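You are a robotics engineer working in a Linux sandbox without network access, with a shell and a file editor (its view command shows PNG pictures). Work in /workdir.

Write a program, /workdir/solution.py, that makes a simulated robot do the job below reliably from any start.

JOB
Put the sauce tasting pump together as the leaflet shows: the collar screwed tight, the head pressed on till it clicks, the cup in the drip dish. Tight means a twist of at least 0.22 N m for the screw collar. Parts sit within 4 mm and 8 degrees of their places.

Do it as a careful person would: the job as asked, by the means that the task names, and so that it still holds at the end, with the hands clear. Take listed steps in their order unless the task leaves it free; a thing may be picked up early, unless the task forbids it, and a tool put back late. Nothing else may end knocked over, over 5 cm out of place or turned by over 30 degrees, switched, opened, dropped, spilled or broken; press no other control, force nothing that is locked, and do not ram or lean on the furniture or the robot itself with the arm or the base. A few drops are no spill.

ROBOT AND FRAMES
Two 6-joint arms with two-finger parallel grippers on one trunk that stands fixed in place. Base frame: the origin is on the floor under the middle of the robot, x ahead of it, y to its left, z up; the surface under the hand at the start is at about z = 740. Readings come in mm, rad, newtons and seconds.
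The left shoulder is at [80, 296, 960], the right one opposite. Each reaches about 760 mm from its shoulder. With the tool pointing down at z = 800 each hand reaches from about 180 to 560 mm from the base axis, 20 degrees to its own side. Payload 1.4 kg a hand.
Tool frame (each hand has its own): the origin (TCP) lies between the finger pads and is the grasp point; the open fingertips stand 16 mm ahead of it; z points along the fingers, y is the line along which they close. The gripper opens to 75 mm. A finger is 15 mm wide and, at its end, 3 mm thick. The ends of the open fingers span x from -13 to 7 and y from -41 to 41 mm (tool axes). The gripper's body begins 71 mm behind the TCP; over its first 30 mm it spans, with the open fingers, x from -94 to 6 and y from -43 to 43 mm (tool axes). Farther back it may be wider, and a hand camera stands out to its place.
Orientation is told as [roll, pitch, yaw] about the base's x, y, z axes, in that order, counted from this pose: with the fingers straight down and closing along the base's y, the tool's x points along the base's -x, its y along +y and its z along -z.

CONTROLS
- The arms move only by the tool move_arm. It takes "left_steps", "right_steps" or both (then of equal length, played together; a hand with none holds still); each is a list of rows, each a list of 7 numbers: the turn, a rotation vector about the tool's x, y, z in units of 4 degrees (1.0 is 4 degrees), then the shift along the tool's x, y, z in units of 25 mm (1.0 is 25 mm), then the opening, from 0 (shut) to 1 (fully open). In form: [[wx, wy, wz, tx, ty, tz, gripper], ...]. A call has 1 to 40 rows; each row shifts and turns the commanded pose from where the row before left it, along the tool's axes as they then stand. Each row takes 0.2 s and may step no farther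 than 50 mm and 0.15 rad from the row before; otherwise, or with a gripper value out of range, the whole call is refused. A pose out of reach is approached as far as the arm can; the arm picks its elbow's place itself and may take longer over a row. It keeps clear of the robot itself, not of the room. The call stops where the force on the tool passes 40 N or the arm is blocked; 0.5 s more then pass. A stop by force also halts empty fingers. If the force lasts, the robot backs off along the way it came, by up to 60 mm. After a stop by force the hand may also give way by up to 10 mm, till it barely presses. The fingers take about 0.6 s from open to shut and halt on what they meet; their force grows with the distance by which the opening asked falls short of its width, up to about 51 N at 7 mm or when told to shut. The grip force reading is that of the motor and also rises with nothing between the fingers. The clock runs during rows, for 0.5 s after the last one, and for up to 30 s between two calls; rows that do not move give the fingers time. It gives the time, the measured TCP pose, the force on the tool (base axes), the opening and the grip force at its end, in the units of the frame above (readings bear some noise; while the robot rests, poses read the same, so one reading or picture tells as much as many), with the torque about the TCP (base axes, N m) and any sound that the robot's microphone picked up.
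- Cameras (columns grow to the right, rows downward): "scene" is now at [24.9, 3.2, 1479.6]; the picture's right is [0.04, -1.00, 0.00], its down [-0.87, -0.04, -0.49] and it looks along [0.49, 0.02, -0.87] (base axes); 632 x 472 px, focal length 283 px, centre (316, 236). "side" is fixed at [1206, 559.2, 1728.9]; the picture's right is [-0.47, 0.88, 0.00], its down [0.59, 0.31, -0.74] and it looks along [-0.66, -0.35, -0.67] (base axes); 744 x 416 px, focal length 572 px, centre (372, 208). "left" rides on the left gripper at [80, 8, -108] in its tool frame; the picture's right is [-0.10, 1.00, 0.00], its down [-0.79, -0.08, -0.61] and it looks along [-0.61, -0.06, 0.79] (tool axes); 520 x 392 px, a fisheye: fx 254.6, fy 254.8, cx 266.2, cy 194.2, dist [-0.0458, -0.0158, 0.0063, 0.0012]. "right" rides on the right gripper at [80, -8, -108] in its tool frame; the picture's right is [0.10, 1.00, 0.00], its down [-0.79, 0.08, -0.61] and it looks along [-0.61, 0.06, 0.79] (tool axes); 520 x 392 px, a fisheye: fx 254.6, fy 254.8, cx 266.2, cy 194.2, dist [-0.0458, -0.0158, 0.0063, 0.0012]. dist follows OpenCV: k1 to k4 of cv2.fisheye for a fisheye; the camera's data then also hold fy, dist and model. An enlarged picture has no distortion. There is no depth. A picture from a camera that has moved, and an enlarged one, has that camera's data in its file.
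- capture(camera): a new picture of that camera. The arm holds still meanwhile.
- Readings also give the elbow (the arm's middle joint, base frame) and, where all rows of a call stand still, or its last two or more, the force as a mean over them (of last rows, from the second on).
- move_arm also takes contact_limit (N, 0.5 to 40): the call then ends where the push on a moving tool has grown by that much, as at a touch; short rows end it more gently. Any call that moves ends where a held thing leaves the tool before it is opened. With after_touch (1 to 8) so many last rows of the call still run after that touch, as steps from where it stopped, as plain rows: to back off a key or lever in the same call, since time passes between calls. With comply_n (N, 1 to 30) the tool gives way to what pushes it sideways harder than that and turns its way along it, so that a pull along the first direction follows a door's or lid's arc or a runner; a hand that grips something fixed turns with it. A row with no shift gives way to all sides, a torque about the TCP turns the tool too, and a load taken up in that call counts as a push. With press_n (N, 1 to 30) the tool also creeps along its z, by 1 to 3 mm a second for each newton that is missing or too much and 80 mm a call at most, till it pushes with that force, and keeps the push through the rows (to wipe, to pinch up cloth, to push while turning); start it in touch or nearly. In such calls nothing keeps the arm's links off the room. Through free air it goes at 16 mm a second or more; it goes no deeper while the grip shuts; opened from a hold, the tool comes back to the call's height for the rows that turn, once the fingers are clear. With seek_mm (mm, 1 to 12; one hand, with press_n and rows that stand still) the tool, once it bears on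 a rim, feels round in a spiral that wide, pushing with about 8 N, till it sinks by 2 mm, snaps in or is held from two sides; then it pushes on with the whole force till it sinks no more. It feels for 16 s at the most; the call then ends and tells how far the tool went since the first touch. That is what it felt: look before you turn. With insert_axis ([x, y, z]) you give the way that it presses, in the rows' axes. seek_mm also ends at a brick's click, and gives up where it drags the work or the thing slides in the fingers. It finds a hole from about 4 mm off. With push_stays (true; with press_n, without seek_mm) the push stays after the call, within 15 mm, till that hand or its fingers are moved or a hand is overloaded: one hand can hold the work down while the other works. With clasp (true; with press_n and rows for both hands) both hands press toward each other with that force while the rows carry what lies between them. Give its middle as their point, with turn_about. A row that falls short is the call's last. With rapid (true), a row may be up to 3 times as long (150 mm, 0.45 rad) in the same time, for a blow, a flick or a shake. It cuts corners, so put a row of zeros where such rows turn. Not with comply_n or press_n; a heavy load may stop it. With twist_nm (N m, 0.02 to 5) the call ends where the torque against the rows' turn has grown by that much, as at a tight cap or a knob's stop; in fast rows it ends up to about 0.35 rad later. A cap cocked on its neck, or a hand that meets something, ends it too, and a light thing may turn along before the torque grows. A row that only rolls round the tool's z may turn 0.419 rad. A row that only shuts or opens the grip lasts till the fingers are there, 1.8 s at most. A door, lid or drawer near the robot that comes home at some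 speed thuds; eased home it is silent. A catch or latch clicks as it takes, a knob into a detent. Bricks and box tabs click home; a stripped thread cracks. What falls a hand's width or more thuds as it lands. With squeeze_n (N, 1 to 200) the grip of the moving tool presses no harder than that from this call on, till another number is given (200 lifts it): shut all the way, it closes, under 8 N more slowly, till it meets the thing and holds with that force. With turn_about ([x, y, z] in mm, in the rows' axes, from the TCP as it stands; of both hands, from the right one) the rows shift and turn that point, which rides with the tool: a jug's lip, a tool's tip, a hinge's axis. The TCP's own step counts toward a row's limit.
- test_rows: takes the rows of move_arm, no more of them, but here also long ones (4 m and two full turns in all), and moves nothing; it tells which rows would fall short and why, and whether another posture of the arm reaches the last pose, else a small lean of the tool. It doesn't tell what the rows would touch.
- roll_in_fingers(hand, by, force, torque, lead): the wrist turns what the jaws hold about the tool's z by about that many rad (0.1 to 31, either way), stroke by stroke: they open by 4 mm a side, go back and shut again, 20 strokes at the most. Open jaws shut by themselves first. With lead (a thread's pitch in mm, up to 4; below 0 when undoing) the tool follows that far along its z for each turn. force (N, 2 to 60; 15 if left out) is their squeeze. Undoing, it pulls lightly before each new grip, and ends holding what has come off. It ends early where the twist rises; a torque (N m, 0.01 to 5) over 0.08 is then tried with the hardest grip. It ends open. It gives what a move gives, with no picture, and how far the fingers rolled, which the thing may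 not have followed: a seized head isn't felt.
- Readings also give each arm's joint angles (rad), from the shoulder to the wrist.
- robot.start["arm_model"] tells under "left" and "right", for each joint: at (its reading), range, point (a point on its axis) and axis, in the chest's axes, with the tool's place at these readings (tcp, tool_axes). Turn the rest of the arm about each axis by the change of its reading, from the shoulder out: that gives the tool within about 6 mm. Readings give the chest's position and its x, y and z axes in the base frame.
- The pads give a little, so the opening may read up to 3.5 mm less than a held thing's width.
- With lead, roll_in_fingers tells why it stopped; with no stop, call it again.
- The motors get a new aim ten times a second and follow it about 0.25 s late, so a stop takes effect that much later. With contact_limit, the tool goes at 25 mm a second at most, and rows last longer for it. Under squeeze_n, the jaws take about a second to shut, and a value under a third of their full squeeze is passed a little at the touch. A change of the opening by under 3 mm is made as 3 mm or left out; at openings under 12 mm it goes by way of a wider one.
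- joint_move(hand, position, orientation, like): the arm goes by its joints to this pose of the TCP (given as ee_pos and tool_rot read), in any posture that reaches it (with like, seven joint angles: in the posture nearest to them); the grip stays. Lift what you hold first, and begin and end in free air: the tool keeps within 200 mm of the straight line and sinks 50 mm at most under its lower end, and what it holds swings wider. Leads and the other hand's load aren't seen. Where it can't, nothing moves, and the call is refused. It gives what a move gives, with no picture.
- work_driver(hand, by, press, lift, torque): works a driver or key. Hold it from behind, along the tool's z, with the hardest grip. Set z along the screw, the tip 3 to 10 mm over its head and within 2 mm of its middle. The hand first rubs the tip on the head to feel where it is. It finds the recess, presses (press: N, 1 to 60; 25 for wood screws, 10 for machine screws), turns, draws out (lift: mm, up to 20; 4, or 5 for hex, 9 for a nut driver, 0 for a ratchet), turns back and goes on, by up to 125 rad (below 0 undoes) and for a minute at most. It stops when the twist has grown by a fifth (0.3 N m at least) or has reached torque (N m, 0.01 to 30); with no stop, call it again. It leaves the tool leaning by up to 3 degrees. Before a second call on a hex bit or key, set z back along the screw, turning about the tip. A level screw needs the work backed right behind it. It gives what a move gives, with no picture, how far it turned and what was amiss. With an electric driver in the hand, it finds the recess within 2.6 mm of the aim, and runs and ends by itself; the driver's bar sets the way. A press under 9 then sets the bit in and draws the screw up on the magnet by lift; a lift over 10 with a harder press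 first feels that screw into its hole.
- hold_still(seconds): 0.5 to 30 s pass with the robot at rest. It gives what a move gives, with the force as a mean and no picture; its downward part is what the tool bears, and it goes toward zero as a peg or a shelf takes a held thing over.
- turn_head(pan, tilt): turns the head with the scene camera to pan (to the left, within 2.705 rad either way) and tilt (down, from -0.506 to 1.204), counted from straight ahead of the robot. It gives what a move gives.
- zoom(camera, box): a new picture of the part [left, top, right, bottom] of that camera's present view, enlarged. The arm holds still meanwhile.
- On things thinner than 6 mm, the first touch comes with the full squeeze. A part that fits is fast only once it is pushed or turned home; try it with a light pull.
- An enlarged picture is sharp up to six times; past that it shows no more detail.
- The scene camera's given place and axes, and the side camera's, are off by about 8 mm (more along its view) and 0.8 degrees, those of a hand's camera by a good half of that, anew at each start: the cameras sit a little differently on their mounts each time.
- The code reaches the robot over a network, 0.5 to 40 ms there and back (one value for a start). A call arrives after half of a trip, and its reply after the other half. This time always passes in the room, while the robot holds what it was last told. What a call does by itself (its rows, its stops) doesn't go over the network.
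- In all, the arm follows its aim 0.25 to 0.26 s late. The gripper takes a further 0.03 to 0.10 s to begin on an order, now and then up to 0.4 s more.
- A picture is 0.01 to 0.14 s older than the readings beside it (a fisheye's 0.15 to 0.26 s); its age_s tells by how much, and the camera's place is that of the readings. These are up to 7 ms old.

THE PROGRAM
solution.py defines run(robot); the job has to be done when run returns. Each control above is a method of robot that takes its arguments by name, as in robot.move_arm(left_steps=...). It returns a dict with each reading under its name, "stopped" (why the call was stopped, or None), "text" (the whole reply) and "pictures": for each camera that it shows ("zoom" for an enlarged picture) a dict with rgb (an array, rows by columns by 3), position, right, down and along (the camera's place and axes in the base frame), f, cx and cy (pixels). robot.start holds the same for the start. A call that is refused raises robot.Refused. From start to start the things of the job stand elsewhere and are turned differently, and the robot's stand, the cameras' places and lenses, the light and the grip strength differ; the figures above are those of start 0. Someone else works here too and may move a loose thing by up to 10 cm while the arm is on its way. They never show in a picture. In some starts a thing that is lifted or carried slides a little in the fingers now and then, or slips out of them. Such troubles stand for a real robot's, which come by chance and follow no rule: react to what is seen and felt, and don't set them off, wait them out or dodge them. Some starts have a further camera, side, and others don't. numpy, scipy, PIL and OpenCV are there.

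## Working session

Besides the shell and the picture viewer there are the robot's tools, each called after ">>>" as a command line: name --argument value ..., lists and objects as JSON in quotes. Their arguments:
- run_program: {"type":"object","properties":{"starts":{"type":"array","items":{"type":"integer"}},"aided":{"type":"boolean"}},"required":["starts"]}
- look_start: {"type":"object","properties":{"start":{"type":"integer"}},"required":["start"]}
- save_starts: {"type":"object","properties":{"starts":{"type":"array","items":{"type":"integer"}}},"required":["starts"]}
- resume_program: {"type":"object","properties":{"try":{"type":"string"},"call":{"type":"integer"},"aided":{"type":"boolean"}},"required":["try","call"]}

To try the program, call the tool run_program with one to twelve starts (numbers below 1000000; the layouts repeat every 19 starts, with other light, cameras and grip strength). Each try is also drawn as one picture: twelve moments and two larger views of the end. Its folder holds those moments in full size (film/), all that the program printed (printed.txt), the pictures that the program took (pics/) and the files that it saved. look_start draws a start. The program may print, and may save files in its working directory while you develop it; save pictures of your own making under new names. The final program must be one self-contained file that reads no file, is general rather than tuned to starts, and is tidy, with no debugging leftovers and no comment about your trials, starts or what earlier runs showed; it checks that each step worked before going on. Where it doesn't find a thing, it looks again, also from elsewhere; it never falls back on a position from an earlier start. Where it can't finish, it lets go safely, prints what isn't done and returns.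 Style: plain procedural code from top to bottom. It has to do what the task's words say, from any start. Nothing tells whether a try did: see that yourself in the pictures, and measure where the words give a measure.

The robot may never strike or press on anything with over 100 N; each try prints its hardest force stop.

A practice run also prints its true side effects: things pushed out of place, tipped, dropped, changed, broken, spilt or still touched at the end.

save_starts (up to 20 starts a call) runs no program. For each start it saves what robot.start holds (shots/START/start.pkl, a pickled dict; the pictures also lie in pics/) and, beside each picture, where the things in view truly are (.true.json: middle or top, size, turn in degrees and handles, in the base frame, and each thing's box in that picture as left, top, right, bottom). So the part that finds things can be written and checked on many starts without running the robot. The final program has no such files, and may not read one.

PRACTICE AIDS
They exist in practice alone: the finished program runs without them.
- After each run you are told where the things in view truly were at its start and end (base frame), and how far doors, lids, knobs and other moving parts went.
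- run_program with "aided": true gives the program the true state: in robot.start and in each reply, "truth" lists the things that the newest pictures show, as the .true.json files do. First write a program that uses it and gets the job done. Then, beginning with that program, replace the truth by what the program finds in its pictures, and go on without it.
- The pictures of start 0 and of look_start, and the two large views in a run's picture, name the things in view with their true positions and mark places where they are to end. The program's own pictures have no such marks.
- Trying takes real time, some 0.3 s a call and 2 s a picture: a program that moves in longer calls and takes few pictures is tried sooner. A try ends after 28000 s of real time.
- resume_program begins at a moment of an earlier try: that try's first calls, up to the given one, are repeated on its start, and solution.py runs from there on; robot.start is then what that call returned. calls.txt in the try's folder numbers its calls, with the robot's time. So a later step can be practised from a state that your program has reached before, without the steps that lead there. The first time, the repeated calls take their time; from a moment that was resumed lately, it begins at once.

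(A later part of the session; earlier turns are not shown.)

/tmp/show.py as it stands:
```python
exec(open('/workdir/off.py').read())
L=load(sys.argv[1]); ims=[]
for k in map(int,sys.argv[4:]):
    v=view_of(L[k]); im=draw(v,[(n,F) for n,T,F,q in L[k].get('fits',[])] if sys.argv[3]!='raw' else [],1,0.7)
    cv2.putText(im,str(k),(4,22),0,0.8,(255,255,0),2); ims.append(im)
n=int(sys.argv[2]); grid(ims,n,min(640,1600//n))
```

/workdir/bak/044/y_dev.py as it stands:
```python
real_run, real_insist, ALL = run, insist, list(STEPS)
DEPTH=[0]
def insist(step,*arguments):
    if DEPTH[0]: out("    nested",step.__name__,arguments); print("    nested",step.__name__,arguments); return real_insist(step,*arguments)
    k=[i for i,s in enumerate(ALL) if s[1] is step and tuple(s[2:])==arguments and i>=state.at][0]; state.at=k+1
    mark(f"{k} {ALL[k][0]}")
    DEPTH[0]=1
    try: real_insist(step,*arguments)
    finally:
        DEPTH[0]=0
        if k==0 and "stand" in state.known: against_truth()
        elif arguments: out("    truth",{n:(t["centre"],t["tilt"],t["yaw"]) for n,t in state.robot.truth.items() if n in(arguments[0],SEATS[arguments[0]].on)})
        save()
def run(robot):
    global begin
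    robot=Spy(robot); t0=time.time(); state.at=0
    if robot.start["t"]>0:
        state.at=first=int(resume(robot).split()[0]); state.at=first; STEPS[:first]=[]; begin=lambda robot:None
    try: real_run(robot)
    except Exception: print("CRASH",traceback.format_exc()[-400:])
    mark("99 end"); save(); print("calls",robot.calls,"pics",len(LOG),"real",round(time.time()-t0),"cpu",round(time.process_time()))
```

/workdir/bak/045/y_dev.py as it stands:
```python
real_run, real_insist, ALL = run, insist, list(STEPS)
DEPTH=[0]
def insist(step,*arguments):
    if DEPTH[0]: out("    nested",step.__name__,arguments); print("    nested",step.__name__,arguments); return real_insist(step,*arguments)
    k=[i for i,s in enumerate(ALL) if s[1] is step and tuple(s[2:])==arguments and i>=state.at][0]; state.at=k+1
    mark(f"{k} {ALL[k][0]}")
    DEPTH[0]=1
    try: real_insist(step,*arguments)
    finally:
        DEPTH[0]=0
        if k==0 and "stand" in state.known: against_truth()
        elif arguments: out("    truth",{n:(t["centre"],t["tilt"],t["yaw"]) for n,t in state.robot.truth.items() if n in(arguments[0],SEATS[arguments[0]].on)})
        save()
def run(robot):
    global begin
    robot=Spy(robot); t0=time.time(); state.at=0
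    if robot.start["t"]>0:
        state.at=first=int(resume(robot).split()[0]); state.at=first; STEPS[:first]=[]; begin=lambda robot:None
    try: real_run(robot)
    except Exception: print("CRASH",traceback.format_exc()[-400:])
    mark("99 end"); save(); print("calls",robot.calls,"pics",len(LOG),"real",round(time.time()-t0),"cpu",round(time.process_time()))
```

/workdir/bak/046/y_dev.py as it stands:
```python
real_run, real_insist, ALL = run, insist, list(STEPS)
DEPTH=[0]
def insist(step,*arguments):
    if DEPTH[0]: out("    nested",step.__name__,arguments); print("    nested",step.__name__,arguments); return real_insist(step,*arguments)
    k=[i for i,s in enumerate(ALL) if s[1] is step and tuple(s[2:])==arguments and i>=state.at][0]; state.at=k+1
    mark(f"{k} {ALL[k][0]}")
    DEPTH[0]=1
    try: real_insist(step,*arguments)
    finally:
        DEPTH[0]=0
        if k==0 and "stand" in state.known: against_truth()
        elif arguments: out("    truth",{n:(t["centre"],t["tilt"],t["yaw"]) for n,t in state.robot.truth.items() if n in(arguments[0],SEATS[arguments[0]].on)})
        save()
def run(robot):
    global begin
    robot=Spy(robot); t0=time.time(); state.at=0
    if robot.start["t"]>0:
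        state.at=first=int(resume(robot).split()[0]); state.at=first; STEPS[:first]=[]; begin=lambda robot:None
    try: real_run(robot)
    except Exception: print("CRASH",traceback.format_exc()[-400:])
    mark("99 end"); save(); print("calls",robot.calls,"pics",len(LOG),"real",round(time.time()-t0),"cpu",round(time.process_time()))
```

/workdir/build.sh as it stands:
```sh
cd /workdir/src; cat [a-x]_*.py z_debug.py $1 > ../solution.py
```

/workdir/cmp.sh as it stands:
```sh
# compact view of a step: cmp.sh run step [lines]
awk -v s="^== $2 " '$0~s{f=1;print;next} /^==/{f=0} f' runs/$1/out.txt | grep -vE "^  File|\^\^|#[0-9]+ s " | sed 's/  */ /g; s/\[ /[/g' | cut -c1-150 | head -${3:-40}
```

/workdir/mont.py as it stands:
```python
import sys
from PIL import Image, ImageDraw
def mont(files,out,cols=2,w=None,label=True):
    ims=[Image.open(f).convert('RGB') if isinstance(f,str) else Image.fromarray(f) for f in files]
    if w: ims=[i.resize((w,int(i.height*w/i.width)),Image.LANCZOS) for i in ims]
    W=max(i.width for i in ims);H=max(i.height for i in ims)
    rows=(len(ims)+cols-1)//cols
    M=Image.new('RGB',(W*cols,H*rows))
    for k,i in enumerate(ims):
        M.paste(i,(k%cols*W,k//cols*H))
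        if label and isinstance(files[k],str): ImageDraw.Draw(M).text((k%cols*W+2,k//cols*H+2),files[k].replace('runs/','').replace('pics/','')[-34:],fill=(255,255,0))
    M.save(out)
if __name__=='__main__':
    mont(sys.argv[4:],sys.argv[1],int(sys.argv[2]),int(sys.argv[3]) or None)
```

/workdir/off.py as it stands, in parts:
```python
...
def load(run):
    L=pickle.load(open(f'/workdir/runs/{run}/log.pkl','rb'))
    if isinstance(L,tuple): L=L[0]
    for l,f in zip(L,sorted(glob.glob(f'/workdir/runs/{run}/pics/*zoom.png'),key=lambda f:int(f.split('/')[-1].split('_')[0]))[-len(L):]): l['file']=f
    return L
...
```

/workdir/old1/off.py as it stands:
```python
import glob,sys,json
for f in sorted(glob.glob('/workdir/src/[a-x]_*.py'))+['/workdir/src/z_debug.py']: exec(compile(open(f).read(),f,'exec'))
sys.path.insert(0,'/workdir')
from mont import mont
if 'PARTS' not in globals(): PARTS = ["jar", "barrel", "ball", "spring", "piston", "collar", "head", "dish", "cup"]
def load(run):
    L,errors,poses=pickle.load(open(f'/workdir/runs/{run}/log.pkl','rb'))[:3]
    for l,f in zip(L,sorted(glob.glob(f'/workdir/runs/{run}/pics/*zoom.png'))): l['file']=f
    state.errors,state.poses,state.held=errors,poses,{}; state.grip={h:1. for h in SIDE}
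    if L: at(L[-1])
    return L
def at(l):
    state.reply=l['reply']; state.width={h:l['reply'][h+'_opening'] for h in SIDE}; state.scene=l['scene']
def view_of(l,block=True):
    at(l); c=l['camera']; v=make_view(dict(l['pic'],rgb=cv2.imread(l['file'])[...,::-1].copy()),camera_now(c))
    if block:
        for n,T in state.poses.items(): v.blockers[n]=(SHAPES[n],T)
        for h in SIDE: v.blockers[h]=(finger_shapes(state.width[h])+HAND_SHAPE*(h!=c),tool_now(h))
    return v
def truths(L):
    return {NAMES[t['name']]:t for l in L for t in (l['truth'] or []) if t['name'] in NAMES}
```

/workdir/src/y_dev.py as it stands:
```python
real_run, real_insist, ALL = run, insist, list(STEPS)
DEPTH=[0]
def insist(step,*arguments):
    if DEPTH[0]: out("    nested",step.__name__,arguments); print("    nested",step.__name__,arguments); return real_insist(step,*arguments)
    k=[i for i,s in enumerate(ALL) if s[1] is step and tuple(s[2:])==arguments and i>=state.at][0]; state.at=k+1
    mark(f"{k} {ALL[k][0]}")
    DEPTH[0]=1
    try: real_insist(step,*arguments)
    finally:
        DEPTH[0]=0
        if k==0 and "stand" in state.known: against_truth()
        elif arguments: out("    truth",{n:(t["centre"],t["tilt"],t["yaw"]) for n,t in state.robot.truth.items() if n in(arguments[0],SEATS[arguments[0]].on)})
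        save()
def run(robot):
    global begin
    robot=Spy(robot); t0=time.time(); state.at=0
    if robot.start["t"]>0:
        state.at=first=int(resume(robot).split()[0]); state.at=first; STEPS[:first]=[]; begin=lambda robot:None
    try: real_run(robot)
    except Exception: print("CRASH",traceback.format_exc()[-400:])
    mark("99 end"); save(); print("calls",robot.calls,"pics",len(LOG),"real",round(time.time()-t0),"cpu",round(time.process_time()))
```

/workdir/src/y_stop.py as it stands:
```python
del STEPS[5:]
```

```bash
cd /workdir; sh cmp.sh 057_start191 4 120 | grep -v "^ #[0-9]* s"; python - <<'E'
exec(open('/workdir/off.py').read())
L=load('057_start191'); print([(i,l['camera'],l['call']) for i,l in enumerate(L) if l['camera']!='scene'])
E
```

```text
== 4 the ball in the barrel at call 401 t 405
 TROUBLE no hand can get at the ball
 located ball 0.56 scene [224.06 83.03 746. ] [0. 0. 1.]
 TROUBLE no hand can get at the ball
 located ball 0.58 scene [224.04 83.02 746. ] [0. 0. 1.]
 #25 l board q0.68 sh0.68 s6 d[0. 0.1 0.1][3.2 -0.4 -0.4]
 #26 l ball q0.55 sh0.95 s1 d[0.2 0.1 -0.2][-1.8 1.6 0.2]
 #27 l ball q0.51 sh0.96 s1 d[-0.1 -0. -1.1][-0.4 -0.7 0.8]
 #28 l ball q0.51 sh0.96 s0 d[-0.1 0. -2.2][0.1 -0.6 0.6]
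 gone ball
 located ball 0.59 scene [206.56 81.09 746. ] [0. 0. 1.]
 plan right True 0.72 12 24.03
 #43 r board q0.55 sh0.76 s5 d[0.4 -0.1 0.7][-0.3 4.7 3.1]
 #44 r ball q0.39 sh1.00 s0 d[-0. 0. -0.1][-1.3 -0.4 -0.1]
 #45 r ball q0.51 sh1.00 s1 d[0.1 0. -0.2][2.5 0.9 0.4]
 #46 r ball q0.55 sh1.00 s1 d[0.2 0.4 0.9][1. 0.2 0.4]
 take: missing 6.27 lag [-0.07 -2.26 -8.45]
 TROUBLE the fingers do not get down to the ball
 plan left True 0.75 12 10.2
 #49 l board q0.71 sh0.76 s6 d[0.3 0.5 -0.3][1.3 1.2 1.5]
 #50 l ball q0.52 sh1.00 s0 d[-0. 0.2 -1.1][-1.7 -0.1 0. ]
 #51 l ball q0.51 sh1.00 s0 d[0.2 0.3 -2. ][0. -0.7 0.1]
 #52 l ball q0.53 sh1.00 s0 d[0.1 0.2 -1.6][-0.2 -0.5 -0.1]
 take: missing 3.3 lag [0.1 1.33 -7.59]
 #53 l ball q0.49 sh1.00 s1 d[0.4 0.3 -1.5][0.3 -0.6 0.4]
 width 10.8 force 12.4
 grasp off [-0.32 0.17 1.04 -1.01 0.18 3.21]
 #54 l ball q0.69 sh0.70 s0 d[-0. 0.3 -0. ][-0.4 0. 1.2]
 goal cost 0.3
 #55 l ball q0.90 sh0.70 s0 d[-0. 0.1 -0. ][-0.2 0.3 2. ]
 goal cost 0.37
 #57 l barrel q0.59 sh0.63 s2 d[-0.1 -0.1 0.2][3. 1.5 0.8]
 #57 r barrel q0.76 sh0.59 s1 d[0.1 0.1 -0. ][-1.7 -0.5 -0.7]
 #57 l ball q0.59 sh0.74 s0 d[-0.2 0.1 -0. ][-0.1 -0.2 0.4]
 #57 r ball q0.59 sh0.75 s0 d[-0.5 0.2 -0.1][-0.2 0.5 2.7]
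 off [0.54 -0.73 0.03 2.66 -0.13 0.34]
 #59 l barrel q0.63 sh0.71 s0 d[0. 0. -0.][0. -0.2 0.1]
 #59 r barrel q0.72 sh0.66 s0 d[0. -0. -0.][-0.1 -0.2 0.2]
 #59 l ball q0.78 sh0.71 s0 d[-0. 0. -0.1][-0.1 0.3 0.1]
 #59 r ball q0.00 sh0.00 s0 d[-0.2 0.1 -0. ][-0.1 0.1 -0.1]
 off [0.07 -0.07 0.09 -0.08 -0.44 -0.12]
 fit: lag [-1.17 1.75 0.53]
 #61 l barrel q0.59 sh0.75 s0 d[-0. 0.1 -0. ][0.3 -0.1 0.2]
 #61 r barrel q0.73 sh0.64 s0 d[0. -0. -0.][-0.4 -0.2 0.1]
 #61 l ball q0.90 sh0.71 s0 d[0.7 -0.2 0.1][-0. 0.1 0.4]
 #61 r ball q0.00 sh0.00 s0 d[0.3 -0.1 0. ][-0.1 -0. -0.6]
 fit: off [0.65 -0.1 0.34 0.73 1.04 -2.69]
 #62 l barrel q0.88 sh1.00 s1 d[-0.1 0.5 -0.1][-1.8 -2.8 1.6]
 #62 l ball q1.00 sh1.00 s0 d[-0. -0. 0.][-0.1 0. 0.5]
 in seat [0. -0. 0.02 0.14 0. 0.18]
 truth {}
[(25, 'left', 436), (26, 'left', 442), (27, 'left', 449), (28, 'left', 453), (43, 'right', 484), (44, 'right', 487), (45, 'right', 491), (46, 'right', 494), (49, 'left', 523), (50, 'left', 526), (51, 'left', 533), (52, 'left', 537), (53, 'left', 554), (54, 'left', 558), (55, 'left', 562), (56, 'left', 575), (57, 'right', 577), (58, 'left', 581), (59, 'right', 583), (60, 'left', 588), (61, 'right', 590), (62, 'left', 597)]
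```

```bash
cd /workdir; python /tmp/show.py 057_start191 3 fit 28 46 52 53 54 55; sed -n '/^ *[0-9]* /p' runs/057_start191/calls.txt | sed -n 494,514p | cut -c1-220
```

```text
494 485.1 s zoom
495 486.0 s move_arm
496 486.8 s move_arm
497 487.6 s move_arm
498 488.3 s move_arm
499 489.1 s move_arm
500 489.8 s move_arm
501 490.6 s move_arm
502 491.3 s move_arm
503 492.0 s move_arm
504 492.8 s move_arm
505 493.5 s move_arm
506 494.2 s move_arm
507 495.0 s move_arm
508 495.7 s move_arm
509 496.5 s move_arm
510 497.3 s move_arm
511 498.0 s move_arm
512 499.3 s move_arm
513 500.1 s move_arm
514 500.8 s move_arm
```

View /workdir/m.png

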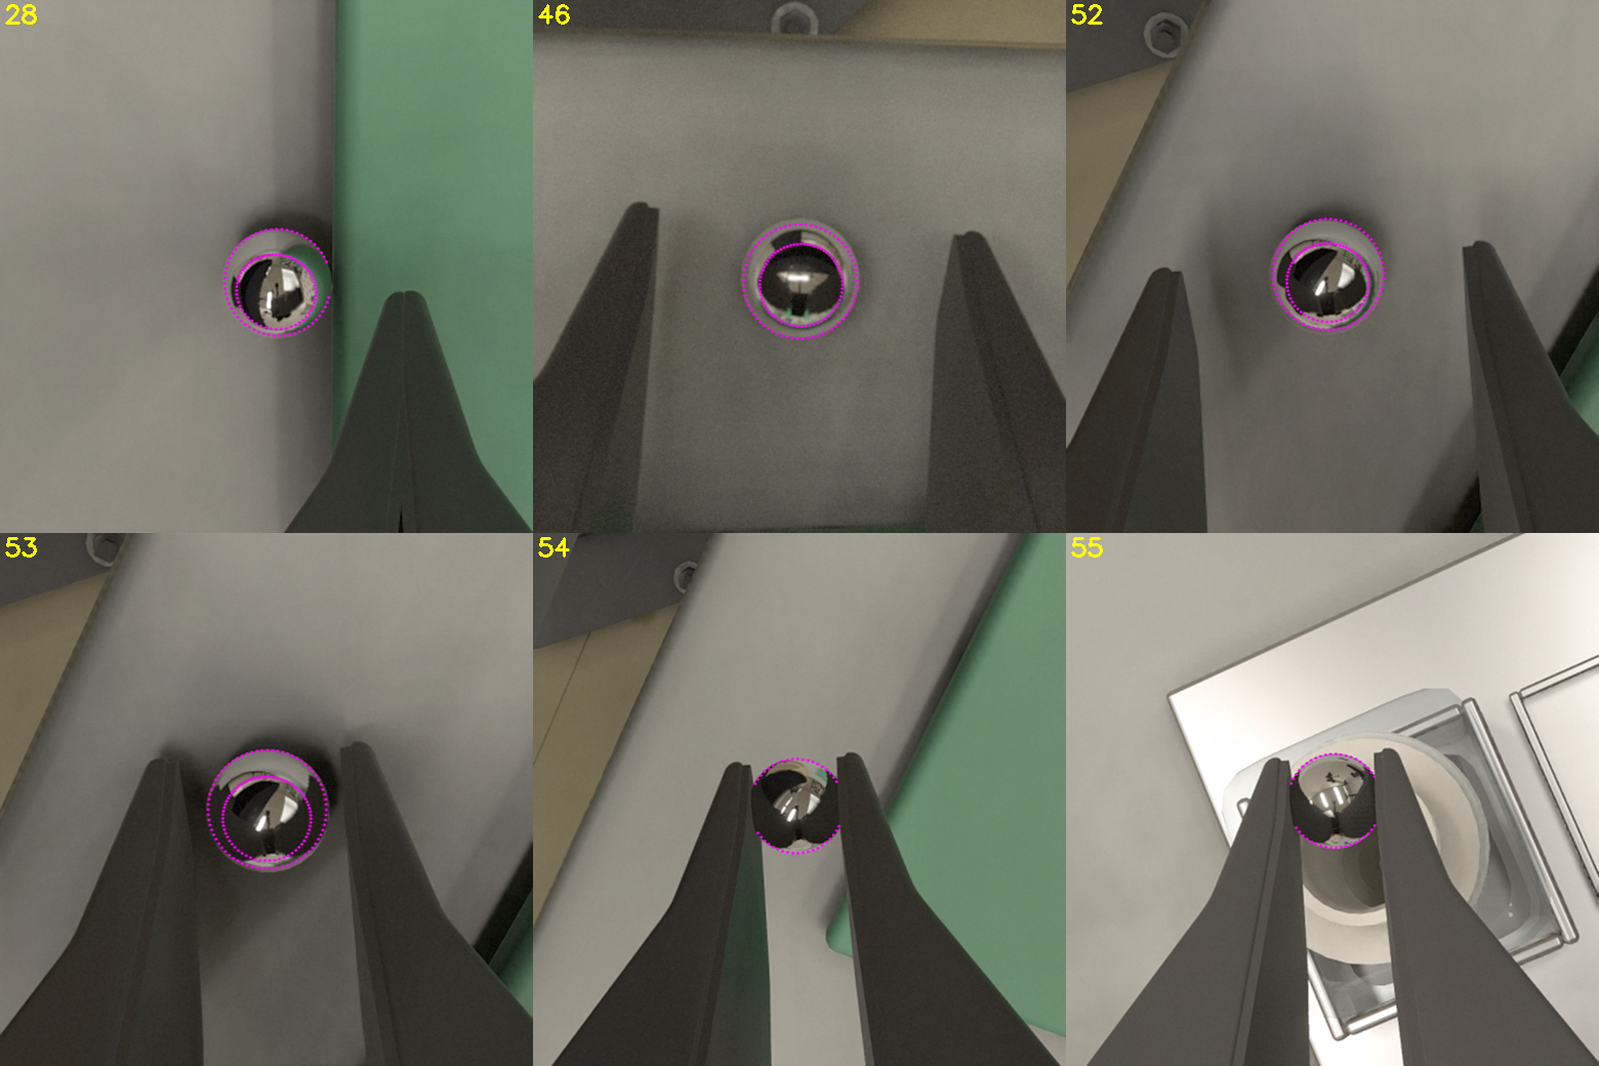

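```bash
cd /workdir; echo 'del STEPS[3:]' > src/y_stop.py; sh build.sh "y_stop.py y_dev.py"
```

```text
(no output)
```

>>> run_program --starts '[191,115,134,1,20,39]'

```text
start 191: the program ran to its end; ended at 300 s after 256 calls; force stops 0; side effects: none; picture: runs/058_start191/film.png
truly, at the start (base frame, mm): square pump jar middle [462.0, -265.0, 792.0], turned 147.0 degrees; pump barrel middle [315.0, 197.0, 761.0], turned 48.0 degrees; valve ball middle [229.0, 81.0, 754.0], turned -109.0 degrees; pump spring middle [449.0, 135.0, 758.0], turned 19.0 degrees; pump piston middle [468.0, 27.0, 773.0], turned -121.0 degrees; drip dish middle [309.0, -334.0, 748.0], turned -25.0 degrees; tasting cup middle [542.0, -381.0, 758.0], turned 57.0 degrees; screw collar middle [570.0, -296.0, 754.0], turned 153.0 degrees; pump head middle [439.0, 338.0, 756.0], turned -174.0 degrees; pump stand middle [408.0, -100.0, 760.0], turned -90.0 degrees; drying board middle [311.0, 136.0, 767.0], turned -87.0 degrees; pump leaflet middle [614.0, 140.0, 873.0], turned -90.0 degrees
truly, at the end (base frame, mm): square pump jar middle [440.0, -100.0, 802.0], turned 90.0 degrees; pump barrel middle [318.0, 200.0, 761.0], turned 48.0 degrees; valve ball middle [367.0, 320.0, 746.0], turned -50.0 degrees; pump spring middle [449.0, 135.0, 758.0], turned 19.0 degrees; pump piston middle [468.0, 27.0, 773.0], turned -121.0 degrees; drip dish middle [309.0, -334.0, 748.0], turned -25.0 degrees; tasting cup middle [542.0, -381.0, 758.0], turned 57.0 degrees; screw collar middle [570.0, -296.0, 754.0], turned 153.0 degrees; pump head middle [439.0, 338.0, 756.0], turned -174.0 degrees
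calls 256 pics 65 real 270 cpu 65

start 115: the program ran to its end; ended at 294 s after 279 calls; force stops 0; side effects: none; picture: runs/058_start115/film.png
truly, at the start (base frame, mm): square pump jar middle [462.0, -265.0, 792.0], turned 147.0 degrees; pump barrel middle [315.0, 197.0, 761.0], turned 48.0 degrees; valve ball middle [229.0, 81.0, 754.0], turned -109.0 degrees; pump spring middle [449.0, 135.0, 758.0], turned 19.0 degrees; pump piston middle [468.0, 27.0, 773.0], turned -121.0 degrees; drip dish middle [309.0, -334.0, 748.0], turned -25.0 degrees; tasting cup middle [542.0, -381.0, 758.0], turned 57.0 degrees; screw collar middle [570.0, -296.0, 754.0], turned 153.0 degrees; pump head middle [439.0, 338.0, 756.0], turned -174.0 degrees; pump stand middle [408.0, -100.0, 760.0], turned -90.0 degrees; drying board middle [311.0, 136.0, 767.0], turned -87.0 degrees; pump leaflet middle [614.0, 140.0, 873.0], turned -90.0 degrees
truly, at the end (base frame, mm): square pump jar middle [441.0, -100.0, 802.0], turned 180.0 degrees; pump barrel middle [318.0, 200.0, 761.0], turned 48.0 degrees; valve ball middle [378.0, 312.0, 746.0], turned -16.0 degrees; pump spring middle [449.0, 135.0, 758.0], turned 19.0 degrees; pump piston middle [468.0, 27.0, 773.0], turned -121.0 degrees; drip dish middle [309.0, -334.0, 748.0], turned -25.0 degrees; tasting cup middle [542.0, -381.0, 758.0], turned 57.0 degrees; screw collar middle [570.0, -296.0, 754.0], turned 153.0 degrees; pump head middle [439.0, 338.0, 756.0], turned -174.0 degrees
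calls 279 pics 67 real 260 cpu 57

start 134: the program ran to its end; ended at 276 s after 254 calls; force stops 0; side effects: none; picture: runs/058_start134/film.png
truly, at the start (base frame, mm): square pump jar middle [462.0, -265.0, 792.0], turned 147.0 degrees; pump barrel middle [315.0, 197.0, 761.0], turned 48.0 degrees; valve ball middle [229.0, 81.0, 754.0], turned -109.0 degrees; pump spring middle [449.0, 135.0, 758.0], turned 19.0 degrees; pump piston middle [468.0, 27.0, 773.0], turned -121.0 degrees; drip dish middle [309.0, -334.0, 748.0], turned -25.0 degrees; tasting cup middle [542.0, -381.0, 758.0], turned 57.0 degrees; screw collar middle [570.0, -296.0, 754.0], turned 153.0 degrees; pump head middle [439.0, 338.0, 756.0], turned -174.0 degrees; drying board middle [311.0, 136.0, 767.0], turned -87.0 degrees; pump stand middle [408.0, -100.0, 760.0], turned -90.0 degrees; pump leaflet middle [614.0, 140.0, 873.0], turned -90.0 degrees
truly, at the end (base frame, mm): square pump jar middle [440.0, -100.0, 802.0], turned 180.0 degrees; pump barrel middle [318.0, 200.0, 761.0], turned 48.0 degrees; valve ball middle [376.0, 322.0, 746.0], turned -12.0 degrees; pump spring middle [449.0, 135.0, 758.0], turned 19.0 degrees; pump piston middle [468.0, 27.0, 773.0], turned -121.0 degrees; drip dish middle [309.0, -334.0, 748.0], turned -25.0 degrees; tasting cup middle [542.0, -381.0, 758.0], turned 57.0 degrees; screw collar middle [570.0, -296.0, 754.0], turned 153.0 degrees; pump head middle [439.0, 338.0, 756.0], turned -174.0 degrees
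calls 254 pics 67 real 252 cpu 56

start 1: the program ran to its end; ended at 297 s after 271 calls; force stops 0; side effects: none; picture: runs/058_start1/film.png
truly, at the start (base frame, mm): square pump jar middle [462.0, -265.0, 792.0], turned 147.0 degrees; pump barrel middle [315.0, 197.0, 761.0], turned 48.0 degrees; valve ball middle [229.0, 81.0, 754.0], turned -109.0 degrees; pump spring middle [449.0, 135.0, 758.0], turned 19.0 degrees; pump piston middle [468.0, 27.0, 773.0], turned -121.0 degrees; drip dish middle [309.0, -334.0, 748.0], turned -25.0 degrees; tasting cup middle [542.0, -381.0, 758.0], turned 57.0 degrees; screw collar middle [570.0, -296.0, 754.0], turned 153.0 degrees; pump head middle [439.0, 338.0, 756.0], turned -174.0 degrees; drying board middle [311.0, 136.0, 767.0], turned -87.0 degrees
truly, at the end (base frame, mm): square pump jar middle [440.0, -100.0, 802.0], turned -180.0 degrees; pump barrel middle [318.0, 200.0, 761.0], turned 48.0 degrees; valve ball middle [378.0, 321.0, 746.0], turned -45.0 degrees; pump spring middle [449.0, 135.0, 758.0], turned 19.0 degrees; pump piston middle [468.0, 27.0, 773.0], turned -121.0 degrees; drip dish middle [309.0, -334.0, 748.0], turned -25.0 degrees; tasting cup middle [542.0, -381.0, 758.0], turned 57.0 degrees; screw collar middle [570.0, -296.0, 754.0], turned 153.0 degrees; pump head middle [439.0, 338.0, 756.0], turned -174.0 degrees
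    89 TROUBLE the jar is not where it was
calls 271 pics 69 real 266 cpu 60

start 20: the program ran to its end; ended at 276 s after 252 calls; force stops 0; side effects: none; picture: runs/058_start20/film.png
truly, at the start (base frame, mm): square pump jar middle [462.0, -265.0, 792.0], turned 147.0 degrees; pump barrel middle [315.0, 197.0, 761.0], turned 48.0 degrees; valve ball middle [229.0, 81.0, 754.0], turned -109.0 degrees; pump spring middle [449.0, 135.0, 758.0], turned 19.0 degrees; pump piston middle [468.0, 27.0, 773.0], turned -121.0 degrees; drip dish middle [309.0, -334.0, 748.0], turned -25.0 degrees; tasting cup middle [542.0, -381.0, 758.0], turned 57.0 degrees; screw collar middle [570.0, -296.0, 754.0], turned 153.0 degrees; pump head middle [439.0, 338.0, 756.0], turned -174.0 degrees; pump stand middle [408.0, -100.0, 760.0], turned -90.0 degrees; drying board middle [311.0, 136.0, 767.0], turned -87.0 degrees
truly, at the end (base frame, mm): square pump jar middle [440.0, -100.0, 802.0], turned 90.0 degrees; pump barrel middle [318.0, 200.0, 761.0], turned 48.0 degrees; valve ball middle [380.0, 320.0, 746.0], turned -1.0 degrees; pump spring middle [449.0, 135.0, 758.0], turned 19.0 degrees; pump piston middle [468.0, 27.0, 773.0], turned -121.0 degrees; drip dish middle [309.0, -334.0, 748.0], turned -25.0 degrees; tasting cup middle [542.0, -381.0, 758.0], turned 57.0 degrees; screw collar middle [570.0, -296.0, 754.0], turned 153.0 degrees; pump head middle [439.0, 338.0, 756.0], turned -174.0 degrees
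calls 252 pics 65 real 252 cpu 56

start 39: the program ran to its end; ended at 286 s after 265 calls; force stops 0; side effects: none; picture: runs/058_start39/film.png
truly, at the start (base frame, mm): square pump jar middle [462.0, -265.0, 792.0], turned 147.0 degrees; pump barrel middle [315.0, 197.0, 761.0], turned 48.0 degrees; valve ball middle [229.0, 81.0, 754.0], turned -109.0 degrees; pump spring middle [449.0, 135.0, 758.0], turned 19.0 degrees; pump piston middle [468.0, 27.0, 773.0], turned -121.0 degrees; drip dish middle [309.0, -334.0, 748.0], turned -25.0 degrees; tasting cup middle [542.0, -381.0, 758.0], turned 57.0 degrees; screw collar middle [570.0, -296.0, 754.0], turned 153.0 degrees; pump head middle [439.0, 338.0, 756.0], turned -174.0 degrees; pump stand middle [408.0, -100.0, 760.0], turned -90.0 degrees; drying board middle [311.0, 136.0, 767.0], turned -87.0 degrees; pump leaflet middle [614.0, 140.0, 873.0], turned -90.0 degrees
truly, at the end (base frame, mm): square pump jar middle [440.0, -100.0, 802.0], turned 90.0 degrees; pump barrel middle [318.0, 200.0, 761.0], turned 48.0 degrees; valve ball middle [366.0, 315.0, 746.0], turned -18.0 degrees; pump spring middle [449.0, 135.0, 758.0], turned 19.0 degrees; pump piston middle [468.0, 27.0, 773.0], turned -121.0 degrees; drip dish middle [309.0, -334.0, 748.0], turned -25.0 degrees; tasting cup middle [542.0, -381.0, 758.0], turned 57.0 degrees; screw collar middle [570.0, -296.0, 754.0], turned 153.0 degrees; pump head middle [439.0, 338.0, 756.0], turned -174.0 degrees
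calls 265 pics 69 real 260 cpu 57
```

```bash
cd /workdir; for d in runs/058_*; do sh cmp.sh ${d#runs/} 2 60 | grep -E "==|[lr] ball|take|width|TROUBLE|grasp off"; done; echo 'del STEPS[10:]' > src/y_stop.py; sh build.sh "y_stop.py y_dev.py"
```

```text
== 2 the ball kept from rolling at call 205 t 225
 #63 l ball q0.50 sh1.00 s0 d[0. 0. -0.2][-0.1 -0.9 0.2]
 #64 l ball q0.43 sh1.00 s1 d[0.2 0.3 -3.2][0. -0.9 1.4]
 #65 l ball q0.57 sh1.00 s1 d[0.6 0.1 -1.6][-0.2 -0.7 0.3]
 take: missing 1.04 lag [-0.11 1.61 -7.78]
 #66 l ball q0.57 sh1.00 s4 d[-0.1 0.1 0.3][-2. 0.1 1.2]
 width 10.5 force 23.1
 grasp off [0.56 -0.2 -0.1 0.68 -3.55 0.19]
 #67 l ball q0.55 sh0.70 s0 d[-0.5 -0.9 0. ][1.1 -0.6 -0.6]
 #68 l ball q0.46 sh1.00 s0 d[-0.8 0.2 -0.2][-2.5 0.6 -0.2]
== 2 the ball kept from rolling at call 205 t 215
 #61 l ball q0.57 sh1.00 s0 d[-0. 0. -0.3][1.2 -0.2 -0.4]
 #62 l ball q0.59 sh1.00 s1 d[0.4 0.4 -5.3][0.7 -0.8 0.3]
 #63 l ball q0.66 sh1.00 s2 d[0.3 0.1 -2.8][-0.8 -0.4 1.5]
 take: missing 1.57 lag [0.6 -0.89 -9.1 ]
 #64 l ball q0.61 sh0.97 s4 d[-0. 0.1 -0.1][-1.9 0.5 1.4]
 width 10.5 force 24.5
 grasp off [0.11 -0.34 0.27 0.44 -2.98 0.52]
 #65 l ball q0.69 sh0.70 s0 d[-0.2 -0.3 0. ][0.8 -0.3 0.8]
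 #66 l ball q0.56 sh1.00 s2 d[-1.6 -3.9 -0.4][-1.2 2.1 -0.6]
== 2 the ball kept from rolling at call 196 t 210
 #61 l ball q0.61 sh1.00 s0 d[0. 0.1 -1.4][0.6 0.5 -0.9]
 #62 l ball q0.57 sh1.00 s1 d[-0.1 0.3 -4.9][0.2 -0.8 1.6]
 #63 l ball q0.64 sh1.00 s3 d[0.1 -0. -2.1][-1. -0.4 2.1]
 take: missing 0.97 lag [-4.43 1.39 -7.45]
 #64 l ball q0.56 sh0.97 s1 d[-0.1 0. -0.1][-0.6 0.1 0.9]
 width 10.4 force 25.2
 grasp off [0.65 0.09 -0.03 0.63 -3.29 0.78]
 #65 l ball q0.69 sh0.64 s0 d[-0.1 -0.3 0. ][0.9 -0.1 -0.4]
 #66 l ball q0.49 sh1.00 s0 d[-0.4 -0.7 -0. ][-2.4 1.9 -1.1]
== 2 the ball kept from rolling at call 180 t 218
 #59 l ball q0.60 sh1.00 s0 d[-0. 0. -0.5][2. 0.4 -1.6]
 #60 l ball q0.58 sh1.00 s0 d[-0.2 -0.1 0.6][0.6 -1.4 1. ]
 #61 l ball q0.61 sh1.00 s1 d[0.2 0.1 -1.5][0. -0.6 0.6]
 take: missing 1.92 lag [-1.43 -0.54 -7.56]
 #62 l ball q0.58 sh1.00 s1 d[-0.2 -0. -0.3][0.1 -0.5 1.4]
 width 10.8 force 11.7
 grasp off [0.36 -0.63 0.17 -0.22 -1.96 1.13]
 #63 l ball q0.70 sh0.70 s0 d[-0.2 -0.1 -0. ][0.4 -0.5 -0.5]
 #64 l ball q0.58 sh1.00 s0 d[-0.6 1.1 -0.4][-1.5 0.1 0.1]
== 2 the ball kept from rolling at call 188 t 206
 #59 l ball q0.51 sh1.00 s0 d[0. 0. -0.4][-0.1 0.8 -1.4]
 #60 l ball q0.41 sh1.00 s0 d[0.2 0.3 -3.8][0.1 -0.7 0.3]
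 #61 l ball q0.60 sh1.00 s1 d[-0. -0. -0.6][-0.4 -0.6 1.1]
 take: missing 2.01 lag [-3.04 2.54 -9.52]
 #62 l ball q0.62 sh1.00 s1 d[-0.1 -0. -0.1][-0.1 -0. 1.5]
 width 10.5 force 24.2
 grasp off [0.62 -0.35 0.08 0.62 -2.73 1.04]
 #63 l ball q0.65 sh0.68 s0 d[0. -0.4 0. ][0.8 0. -0.3]
 #64 l ball q0.44 sh1.00 s0 d[-1.1 -0. -0.3][-0.9 -0.4 -0.1]
== 2 the ball kept from rolling at call 210 t 222
 #63 l ball q0.58 sh1.00 s0 d[0. 0.1 -0.6][0.5 0.3 -0.9]
 #64 l ball q0.54 sh1.00 s2 d[0.2 0.6 -7.5][0.1 0. 1.8]
 #65 l ball q0.68 sh1.00 s2 d[0.3 0.1 -3.2][-0.8 -0.2 1. ]
 take: missing 0.03 lag [-0.4 0.19 0.56]
 #66 l ball q0.62 sh1.00 s0 d[-0.2 -0. 0.8][0.5 0.2 0.3]
 width 10.5 force 22.9
 grasp off [0.3 0.01 -0.68 0.57 -0.38 -0.16]
 #67 l ball q0.58 sh0.65 s0 d[-0. 0.3 0. ][0.3 -0.1 0.1]
 #68 l ball q0.56 sh1.00 s0 d[-0.6 0.8 -0.3][-0.8 0.8 -0. ]
```

>>> resume_program --try "056_start192" --call 1086

```text
start 192: the program ran to its end; ended at 2021 s after 839 calls; force stops 0; side effects: none; picture: runs/059_start192/film.png
truly, at the start (base frame, mm): square pump jar middle [520.0, -61.0, 792.0], turned -114.0 degrees; pump barrel middle [410.0, 337.0, 753.0], turned -166.0 degrees; valve ball middle [249.0, 118.0, 746.0], turned -176.0 degrees; pump spring middle [209.0, 487.0, 758.0], turned -11.0 degrees; pump piston middle [244.0, -49.0, 773.0], turned 104.0 degrees; drip dish middle [233.0, -149.0, 748.0], turned 48.0 degrees; tasting cup middle [458.0, -203.0, 758.0], turned 176.0 degrees; screw collar middle [218.0, -265.0, 754.0], turned 87.0 degrees; pump head middle [401.0, 166.0, 756.0], turned 92.0 degrees; pump stand middle [358.0, 50.0, 760.0], turned -90.0 degrees; drying board middle [250.0, 277.0, 767.0], turned -98.0 degrees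; pump leaflet middle [564.0, 290.0, 873.0], turned -90.0 degrees
truly, at the end (base frame, mm): square pump jar middle [384.0, 56.0, 802.0], turned -78.0 degrees; pump barrel middle [384.0, 52.0, 813.0], turned 153.0 degrees; valve ball middle [384.0, 52.0, 815.0], turned -144.0 degrees; pump spring middle [383.0, 52.0, 832.0], turned -117.0 degrees; pump piston middle [384.0, 52.0, 883.0], turned 149.0 degrees; drip dish middle [233.0, -149.0, 748.0], turned 48.0 degrees; tasting cup middle [458.0, -203.0, 758.0], turned 176.0 degrees; screw collar middle [404.0, 444.0, 754.0], turned -110.0 degrees; pump head middle [401.0, 166.0, 756.0], turned 92.0 degrees; pump leaflet middle [564.0, 290.0, 873.0], turned -90.0 degrees; drying board middle [250.0, 277.0, 767.0], turned -98.0 degrees
    1161 TROUBLE the left arm was stopped: stopped in row 26 (left hand): the held thing left the tool; the commanded pose is now the measured one
    1268 TROUBLE the collar binds before it is down
    nested move_aside ('collar',)
    nested straighten ('barrel',)
    1351 TROUBLE the fingers have no room at the barrel
    1379 TROUBLE the fingers have no room at the barrel
    1648 TROUBLE the barrel does not stay straight
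    1921 TROUBLE the barrel does not stay straight
Not done: the collar screwed tight (the barrel does not stay straight)
Not begun: nothing
calls 1925 pics 103 real 538 cpu 55
```

```bash
cd /workdir; sh cmp.sh 059_start192 9 200 | grep -v "^ #[0-9]* s" | cut -c1-190 | head -120
```

```text
== 9 the collar screwed tight at call 1086 t 1071
 #0 l jar q0.45 sh0.53 s6 d[0.3 0.2 0.3][2.6 -3.4 -0.3]
 #0 l collar q0.54 sh0.94 s3 d[-1.2 0. 0. ][0.4 1.3 0.8]
 left 10.21 5:-0.07/-0.01 35:0.06/0.05 65:0.01/0.02 95:-0.01/0.00 125:0.07/0.11 155:-0.05/0.00 180:-0.03/0.00
 #1 l jar q0.45 sh0.55 s3 d[0. 0.5 -1. ][0.1 -1.8 0.7]
 #1 l collar q0.42 sh0.93 s13 d[0.3 0.3 0. ][1.8 -2.6 -2.4]
 #1 l collar q0.53 sh0.94 s2 d[2.7 0.7 0.1][1.9 -3. -1.9]
 left 8.25 5:0.01/0.00 35:0.02/0.06 65:-0.00/0.01 95:0.01/0.11 125:0.19/0.19 127:0.31/0.30 129:0.36/0.48
 #2 l jar q0.36 sh0.47 s0 d[-0.3 -0.1 0. ][0.1 -1.3 0.1]
 #2 l collar q0.68 sh0.91 s1 d[0.5 0.5 -0. ][-0.9 -0. -1.6]
 #2 l piston q0.12 sh0.44 s1 d[0. -0. -0.1][-1.8 -1.9 -0. ]
 #3 r jar q0.19 sh0.47 s1 d[0.1 -0.2 -0.2][2.3 2. 1.7]
 #3 r collar q0.71 sh0.94 s2 d[0.1 0.2 -0. ][-1. -1.3 -2.4]
 #3 r piston q0.33 sh0.41 s5 d[-0. 0. -0.1][4. -3.6 -0.1]
 thread left 7.11
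 #4 l jar q0.45 sh0.54 s1 d[-0.1 0.1 0.1][0.1 -3.4 -0.2]
 #4 l collar q0.51 sh0.92 s1 d[0.5 0.1 0. ][0.1 0. -0.8]
 #5 l jar q0.42 sh0.49 s0 d[0.1 -0. -0.4][-0.7 -0.6 -0. ]
 #5 l collar q0.50 sh0.91 s1 d[0.2 0.3 0. ][0.3 0.6 0.9]
 !! 1161 move_arm stopped in row 26 (left hand): the held thing left the tool; the commanded pose is now the measured one []
 TROUBLE the left arm was stopped: stopped in row 26 (left hand): the held thing left the tool; the commanded pose is now the measured one
 #6 l jar q0.18 sh0.53 s5 d[0.2 0.3 -1.2][-3.6 -1.3 -0.9]
 #6 l collar q0.50 sh0.84 s19 d[-0.2 0.4 -0.1][-4.2 4.9 1.5]
 left 10.1 5:-0.02/-0.03 35:0.05/-0.03 65:0.00/-0.00 95:0.08/0.11 125:-0.01/0.06 155:0.02/0.08 180:0.00/0.14
 #7 l jar q0.25 sh0.53 s21 d[-0. 0.5 1. ][-3.2 7.4 -1.4]
 #7 l collar q0.50 sh0.84 s4 d[0. 0.3 -0. ][-2.5 1.8 -2.1]
 left 9.32 5:0.16/0.17 7:0.23/0.18 9:0.23/0.26 11:0.47/0.37
 #8 l jar q0.29 sh0.45 s4 d[-0. -0. 0.3][-0.7 5.9 -0.8]
 #8 l collar q0.70 sh0.95 s2 d[0.4 0.3 -0. ][-1.7 1.9 -2.9]
 #8 l piston q0.29 sh0.41 s1 d[0. -0.1 -0. ][-1.2 -2.5 0.4]
 #9 r jar q0.27 sh0.53 s5 d[0.1 0.1 0.5][-4.7 5.1 0.3]
 #9 r collar q0.63 sh0.89 s1 d[0.1 0.2 0. ][-1.6 -1. -1.8]
 #9 r piston q0.39 sh0.41 s0 d[0.1 0. -0. ][1. -0. 0.4]
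 thread left 7.72
 #10 l jar q0.30 sh0.42 s7 d[0.3 -0.7 2.2][-2.8 4.8 0.8]
 #10 l collar q0.55 sh0.91 s0 d[0.3 0.2 0.1][-0.1 0.4 -0.6]
 #11 l jar q0.22 sh0.43 s5 d[-0.1 0.4 0.5][-1.5 6.3 -1.1]
 #11 l collar q0.53 sh0.92 s1 d[0.2 0.1 0.1][-0.7 0.1 1. ]
 #12 l jar q0.28 sh0.50 s11 d[-0.4 -0.5 2.3][-2.2 7.8 0.2]
 #12 l collar q0.49 sh0.91 s3 d[-0.3 -0.2 0.2][-1.3 1.5 0.8]
 #13 l jar q0.24 sh0.44 s1 d[-0. 0.4 0.5][-1.1 2.3 -0.6]
 #13 l collar q0.51 sh0.93 s2 d[0.4 0.2 0.1][0.6 2. -0.3]
 TROUBLE the collar binds before it is down
 nested move_aside ('collar',)
 #14 l stand q0.26 sh0.80 s1 d[-0.1 0. -0. ][-0.4 -1.2 0.3]
 #15 l collar q0.55 sh0.93 s0 d[0.2 0.1 0. ][-0.9 -0.2 -0.2]
 #16 l collar q0.52 sh0.95 s0 d[0.2 0.2 -0.1][-0.2 -0.6 0.2]
 #17 l collar q0.50 sh0.95 s0 d[0.1 0.1 -0.1][0.3 0.3 -0.1]
 take: missing 0.33 lag [1.63 3.35 -0.01]
 #18 l collar q0.49 sh0.95 s0 d[-0.1 0.2 -0. ][-0.1 -0.3 0.1]
 width 50.9 force 26.8
 grasp off [0.16 -0.33 -0.22 -0.9 -0.43 -0.93]
 goal cost 0.42
 #19 l collar q0.56 sh0.99 s0 d[-0.4 -0.1 -0. ][0. -0.1 0.3]
 goal cost 0.51
 #20 l collar q0.51 sh1.00 s0 d[0.1 0.7 -0.1][-0.3 -1.1 0.6]
 nested straighten ('barrel',)
 #21 l jar q0.24 sh0.69 s6 d[0.8 -0.2 0.6][-3.6 6. -2.4]
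 #21 l barrel q0.61 sh0.62 s6 d[-0.4 -0.2 0. ][-8.6 5.5 0.1]
 #22 r jar q0.26 sh0.65 s7 d[-0.1 0.5 0.7][-5.9 5.8 -0. ]
 #22 r barrel q0.61 sh0.60 s1 d[0.2 -0. 0.1][-2.3 1.6 0.8]
 misplaced barrel [0. 0. 0. 5.39 -5.34 0. ]
 #23 l stand q0.21 sh0.81 s4 d[-0.3 0. 0. ][-1.2 -3.5 0.1]
 #23 l head q0.75 sh1.00 s0 d[0. 0. 0.2][-0.3 -0.1 -1.3]
 #24 l barrel q0.59 sh0.74 s0 d[-0.1 0.2 -0. ][-0.6 1.2 0.5]
 TROUBLE the fingers have no room at the barrel
 #25 l jar q0.20 sh0.67 s4 d[0.3 -0.5 0.2][0. 5.1 0.7]
 #25 l barrel q0.74 sh0.62 s0 d[0.2 0. -0.1][-0. 0.7 0.9]
 #26 r jar q0.28 sh0.59 s4 d[0.4 0.1 0.7][-4.3 4.7 1.5]
 #26 r barrel q0.64 sh0.62 s2 d[0.4 -0.3 -0.1][1.4 -2.1 1.6]
 misplaced barrel [0. 0. 0. 5.27 -6.03 0. ]
 #27 r stand q0.25 sh0.67 s5 d[-0.5 0.2 0. ][-0.1 -4.3 -2.2]
 #27 r head q0.54 sh0.77 s2 d[-0.1 -0.3 -0.1][3.6 -0.3 -1.2]
 #28 r barrel q0.62 sh0.66 s1 d[0.2 0. -0. ][1. -2.1 0.7]
 #29 r barrel q0.44 sh0.62 s1 d[-0. -0.2 0. ][-0.7 0.7 1. ]
 #30 r barrel q0.42 sh0.58 s2 d[-0.1 -0.1 0.1][-0.9 1.2 0.7]
 TROUBLE the fingers have no room at the barrel
 #31 l jar q0.23 sh0.55 s4 d[0.4 -0.2 0.8][-3. 5.1 -1.5]
 #31 l barrel q0.62 sh0.63 s0 d[0.2 0.2 -0. ][-1. 0.5 -0. ]
 #32 r jar q0.28 sh0.67 s4 d[0.1 0.2 0.9][-4.8 4.5 0.1]
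 #32 r barrel q0.70 sh0.62 s1 d[-0. 0. 0.2][1.2 -1.9 -0.1]
 misplaced barrel [0. 0. 0. 6.08 -4.94 0. ]
 #33 r stand q0.26 sh0.75 s6 d[-0.6 0.3 -0. ][-1.5 -4.8 -3.2]
 #33 r head q0.76 sh1.00 s0 d[0. 0.1 -0.1][1.1 -0.8 -0.5]
 #34 r barrel q0.62 sh0.67 s0 d[0.1 0. 0. ][0.7 -0.7 0.7]
 #35 r barrel q0.48 sh0.64 s0 d[0. -0.1 0.1][-0.6 0.2 0.8]
 #36 r barrel q0.37 sh0.61 s1 d[-0.1 -0.1 0.1][-0.5 0.8 0.7]
 take: missing -0.15 lag [-1.41 -1.28 -1.44]
 #37 r barrel q0.49 sh0.61 s0 d[0. 0. -0.1][0.5 0.1 0.3]
 width 25.4 force 27.3
 grasp off [0.03 -0.29 -0.1 -1.61 -0.64 -2.8 ]
 #38 r barrel q0.40 sh0.53 s0 d[-0.5 -0.2 0.2][0.1 -0.4 0.4]
 #39 r barrel q0.57 sh0.52 s0 d[-1. 0.2 0.1][-0.5 -1.4 0.7]
 #40 l jar q0.29 sh0.65 s2 d[0.5 -0.2 0.1][-0.8 4.6 -0.5]
 #40 l barrel q0.73 sh0.62 s3 d[1.1 -0.3 0. ][-1.9 5.7 -3. ]
 #41 r jar q0.29 sh0.68 s4 d[0.5 0.1 0.3][-6. 5. -0.2]
 #41 r barrel q0.78 sh0.62 s0 d[0.3 0.1 -0. ][-0.5 -0.7 0.4]
 misplaced barrel [0. 0. 0. 1.85 -3.65 0. ]
 #42 l stand q0.25 sh0.74 s7 d[-0.4 0.1 -0. ][-1.8 -4.2 1.5]
 #42 l head q0.00 sh0.00 s0 d[0. 0. 0.][0. 0. 0.]
 #43 l barrel q0.64 sh0.68 s0 d[0.2 0.1 0. ][0.4 2. -0.2]
 #44 l barrel q0.52 sh0.66 s0 d[0.2 0. 0. ][0.4 1.1 -0.1]
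 #45 l barrel q0.57 sh0.65 s0 d[0.1 0.1 0. ][0.2 0.3 0. ]
 take: missing -1.26 lag [1.07 3.25 -0.09]
 #46 l barrel q0.60 sh0.63 s0 d[0.1 0.1 -0. ][-0.1 -0.2 -0.2]
 width 25.1 force 28.9
 grasp off [-0.09 -0.26 0.51 -2.53 0.96 -2.24]
 #47 l barrel q0.49 sh0.51 s0 d[0.3 0.4 0.1][-0.5 -0.5 -0.4]
 #48 l barrel q0.53 sh0.50 s0 d[0.6 0.3 0. ][-0.4 0.2 0. ]
 #49 l jar q0.30 sh0.76 s5 d[0.4 -0.3 0.8][-2.6 7.1 -1.2]
 #49 l barrel q0.74 sh0.63 s1 d[-1.4 -0.4 0.1][-1.9 4.4 -0.6]
 #50 r jar q0.31 sh0.61 s4 d[-0.2 -0.4 0.5][-4. 5.8 1. ]
 #50 r barrel q0.78 sh0.63 s1 d[0.3 -0.4 0. ][0.3 -0.5 -0.5]
 misplaced barrel [0. 0. 0. 2.11 -4.34 0. ]
 #51 l stand q0.26 sh0.72 s8 d[-0.4 0.2 -0. ][-2.4 -4.3 1.4]
 #51 l head q0.00 sh0.00 s0 d[0. 0. 0.][0. 0. 0.]
 #52 l barrel q0.63 sh0.69 s0 d[0.1 -0. 0. ][-0.4 1.1 -0.4]
 #53 l barrel q0.50 sh0.66 s0 d[0. -0.1 0. ][0.8 0.2 0.2]
 #54 l barrel q0.54 sh0.64 s1 d[0.2 0.2 -0.1][-1. -0.7 -0. ]
 take: missing -0.75 lag [0.24 2.25 1.1 ]
```

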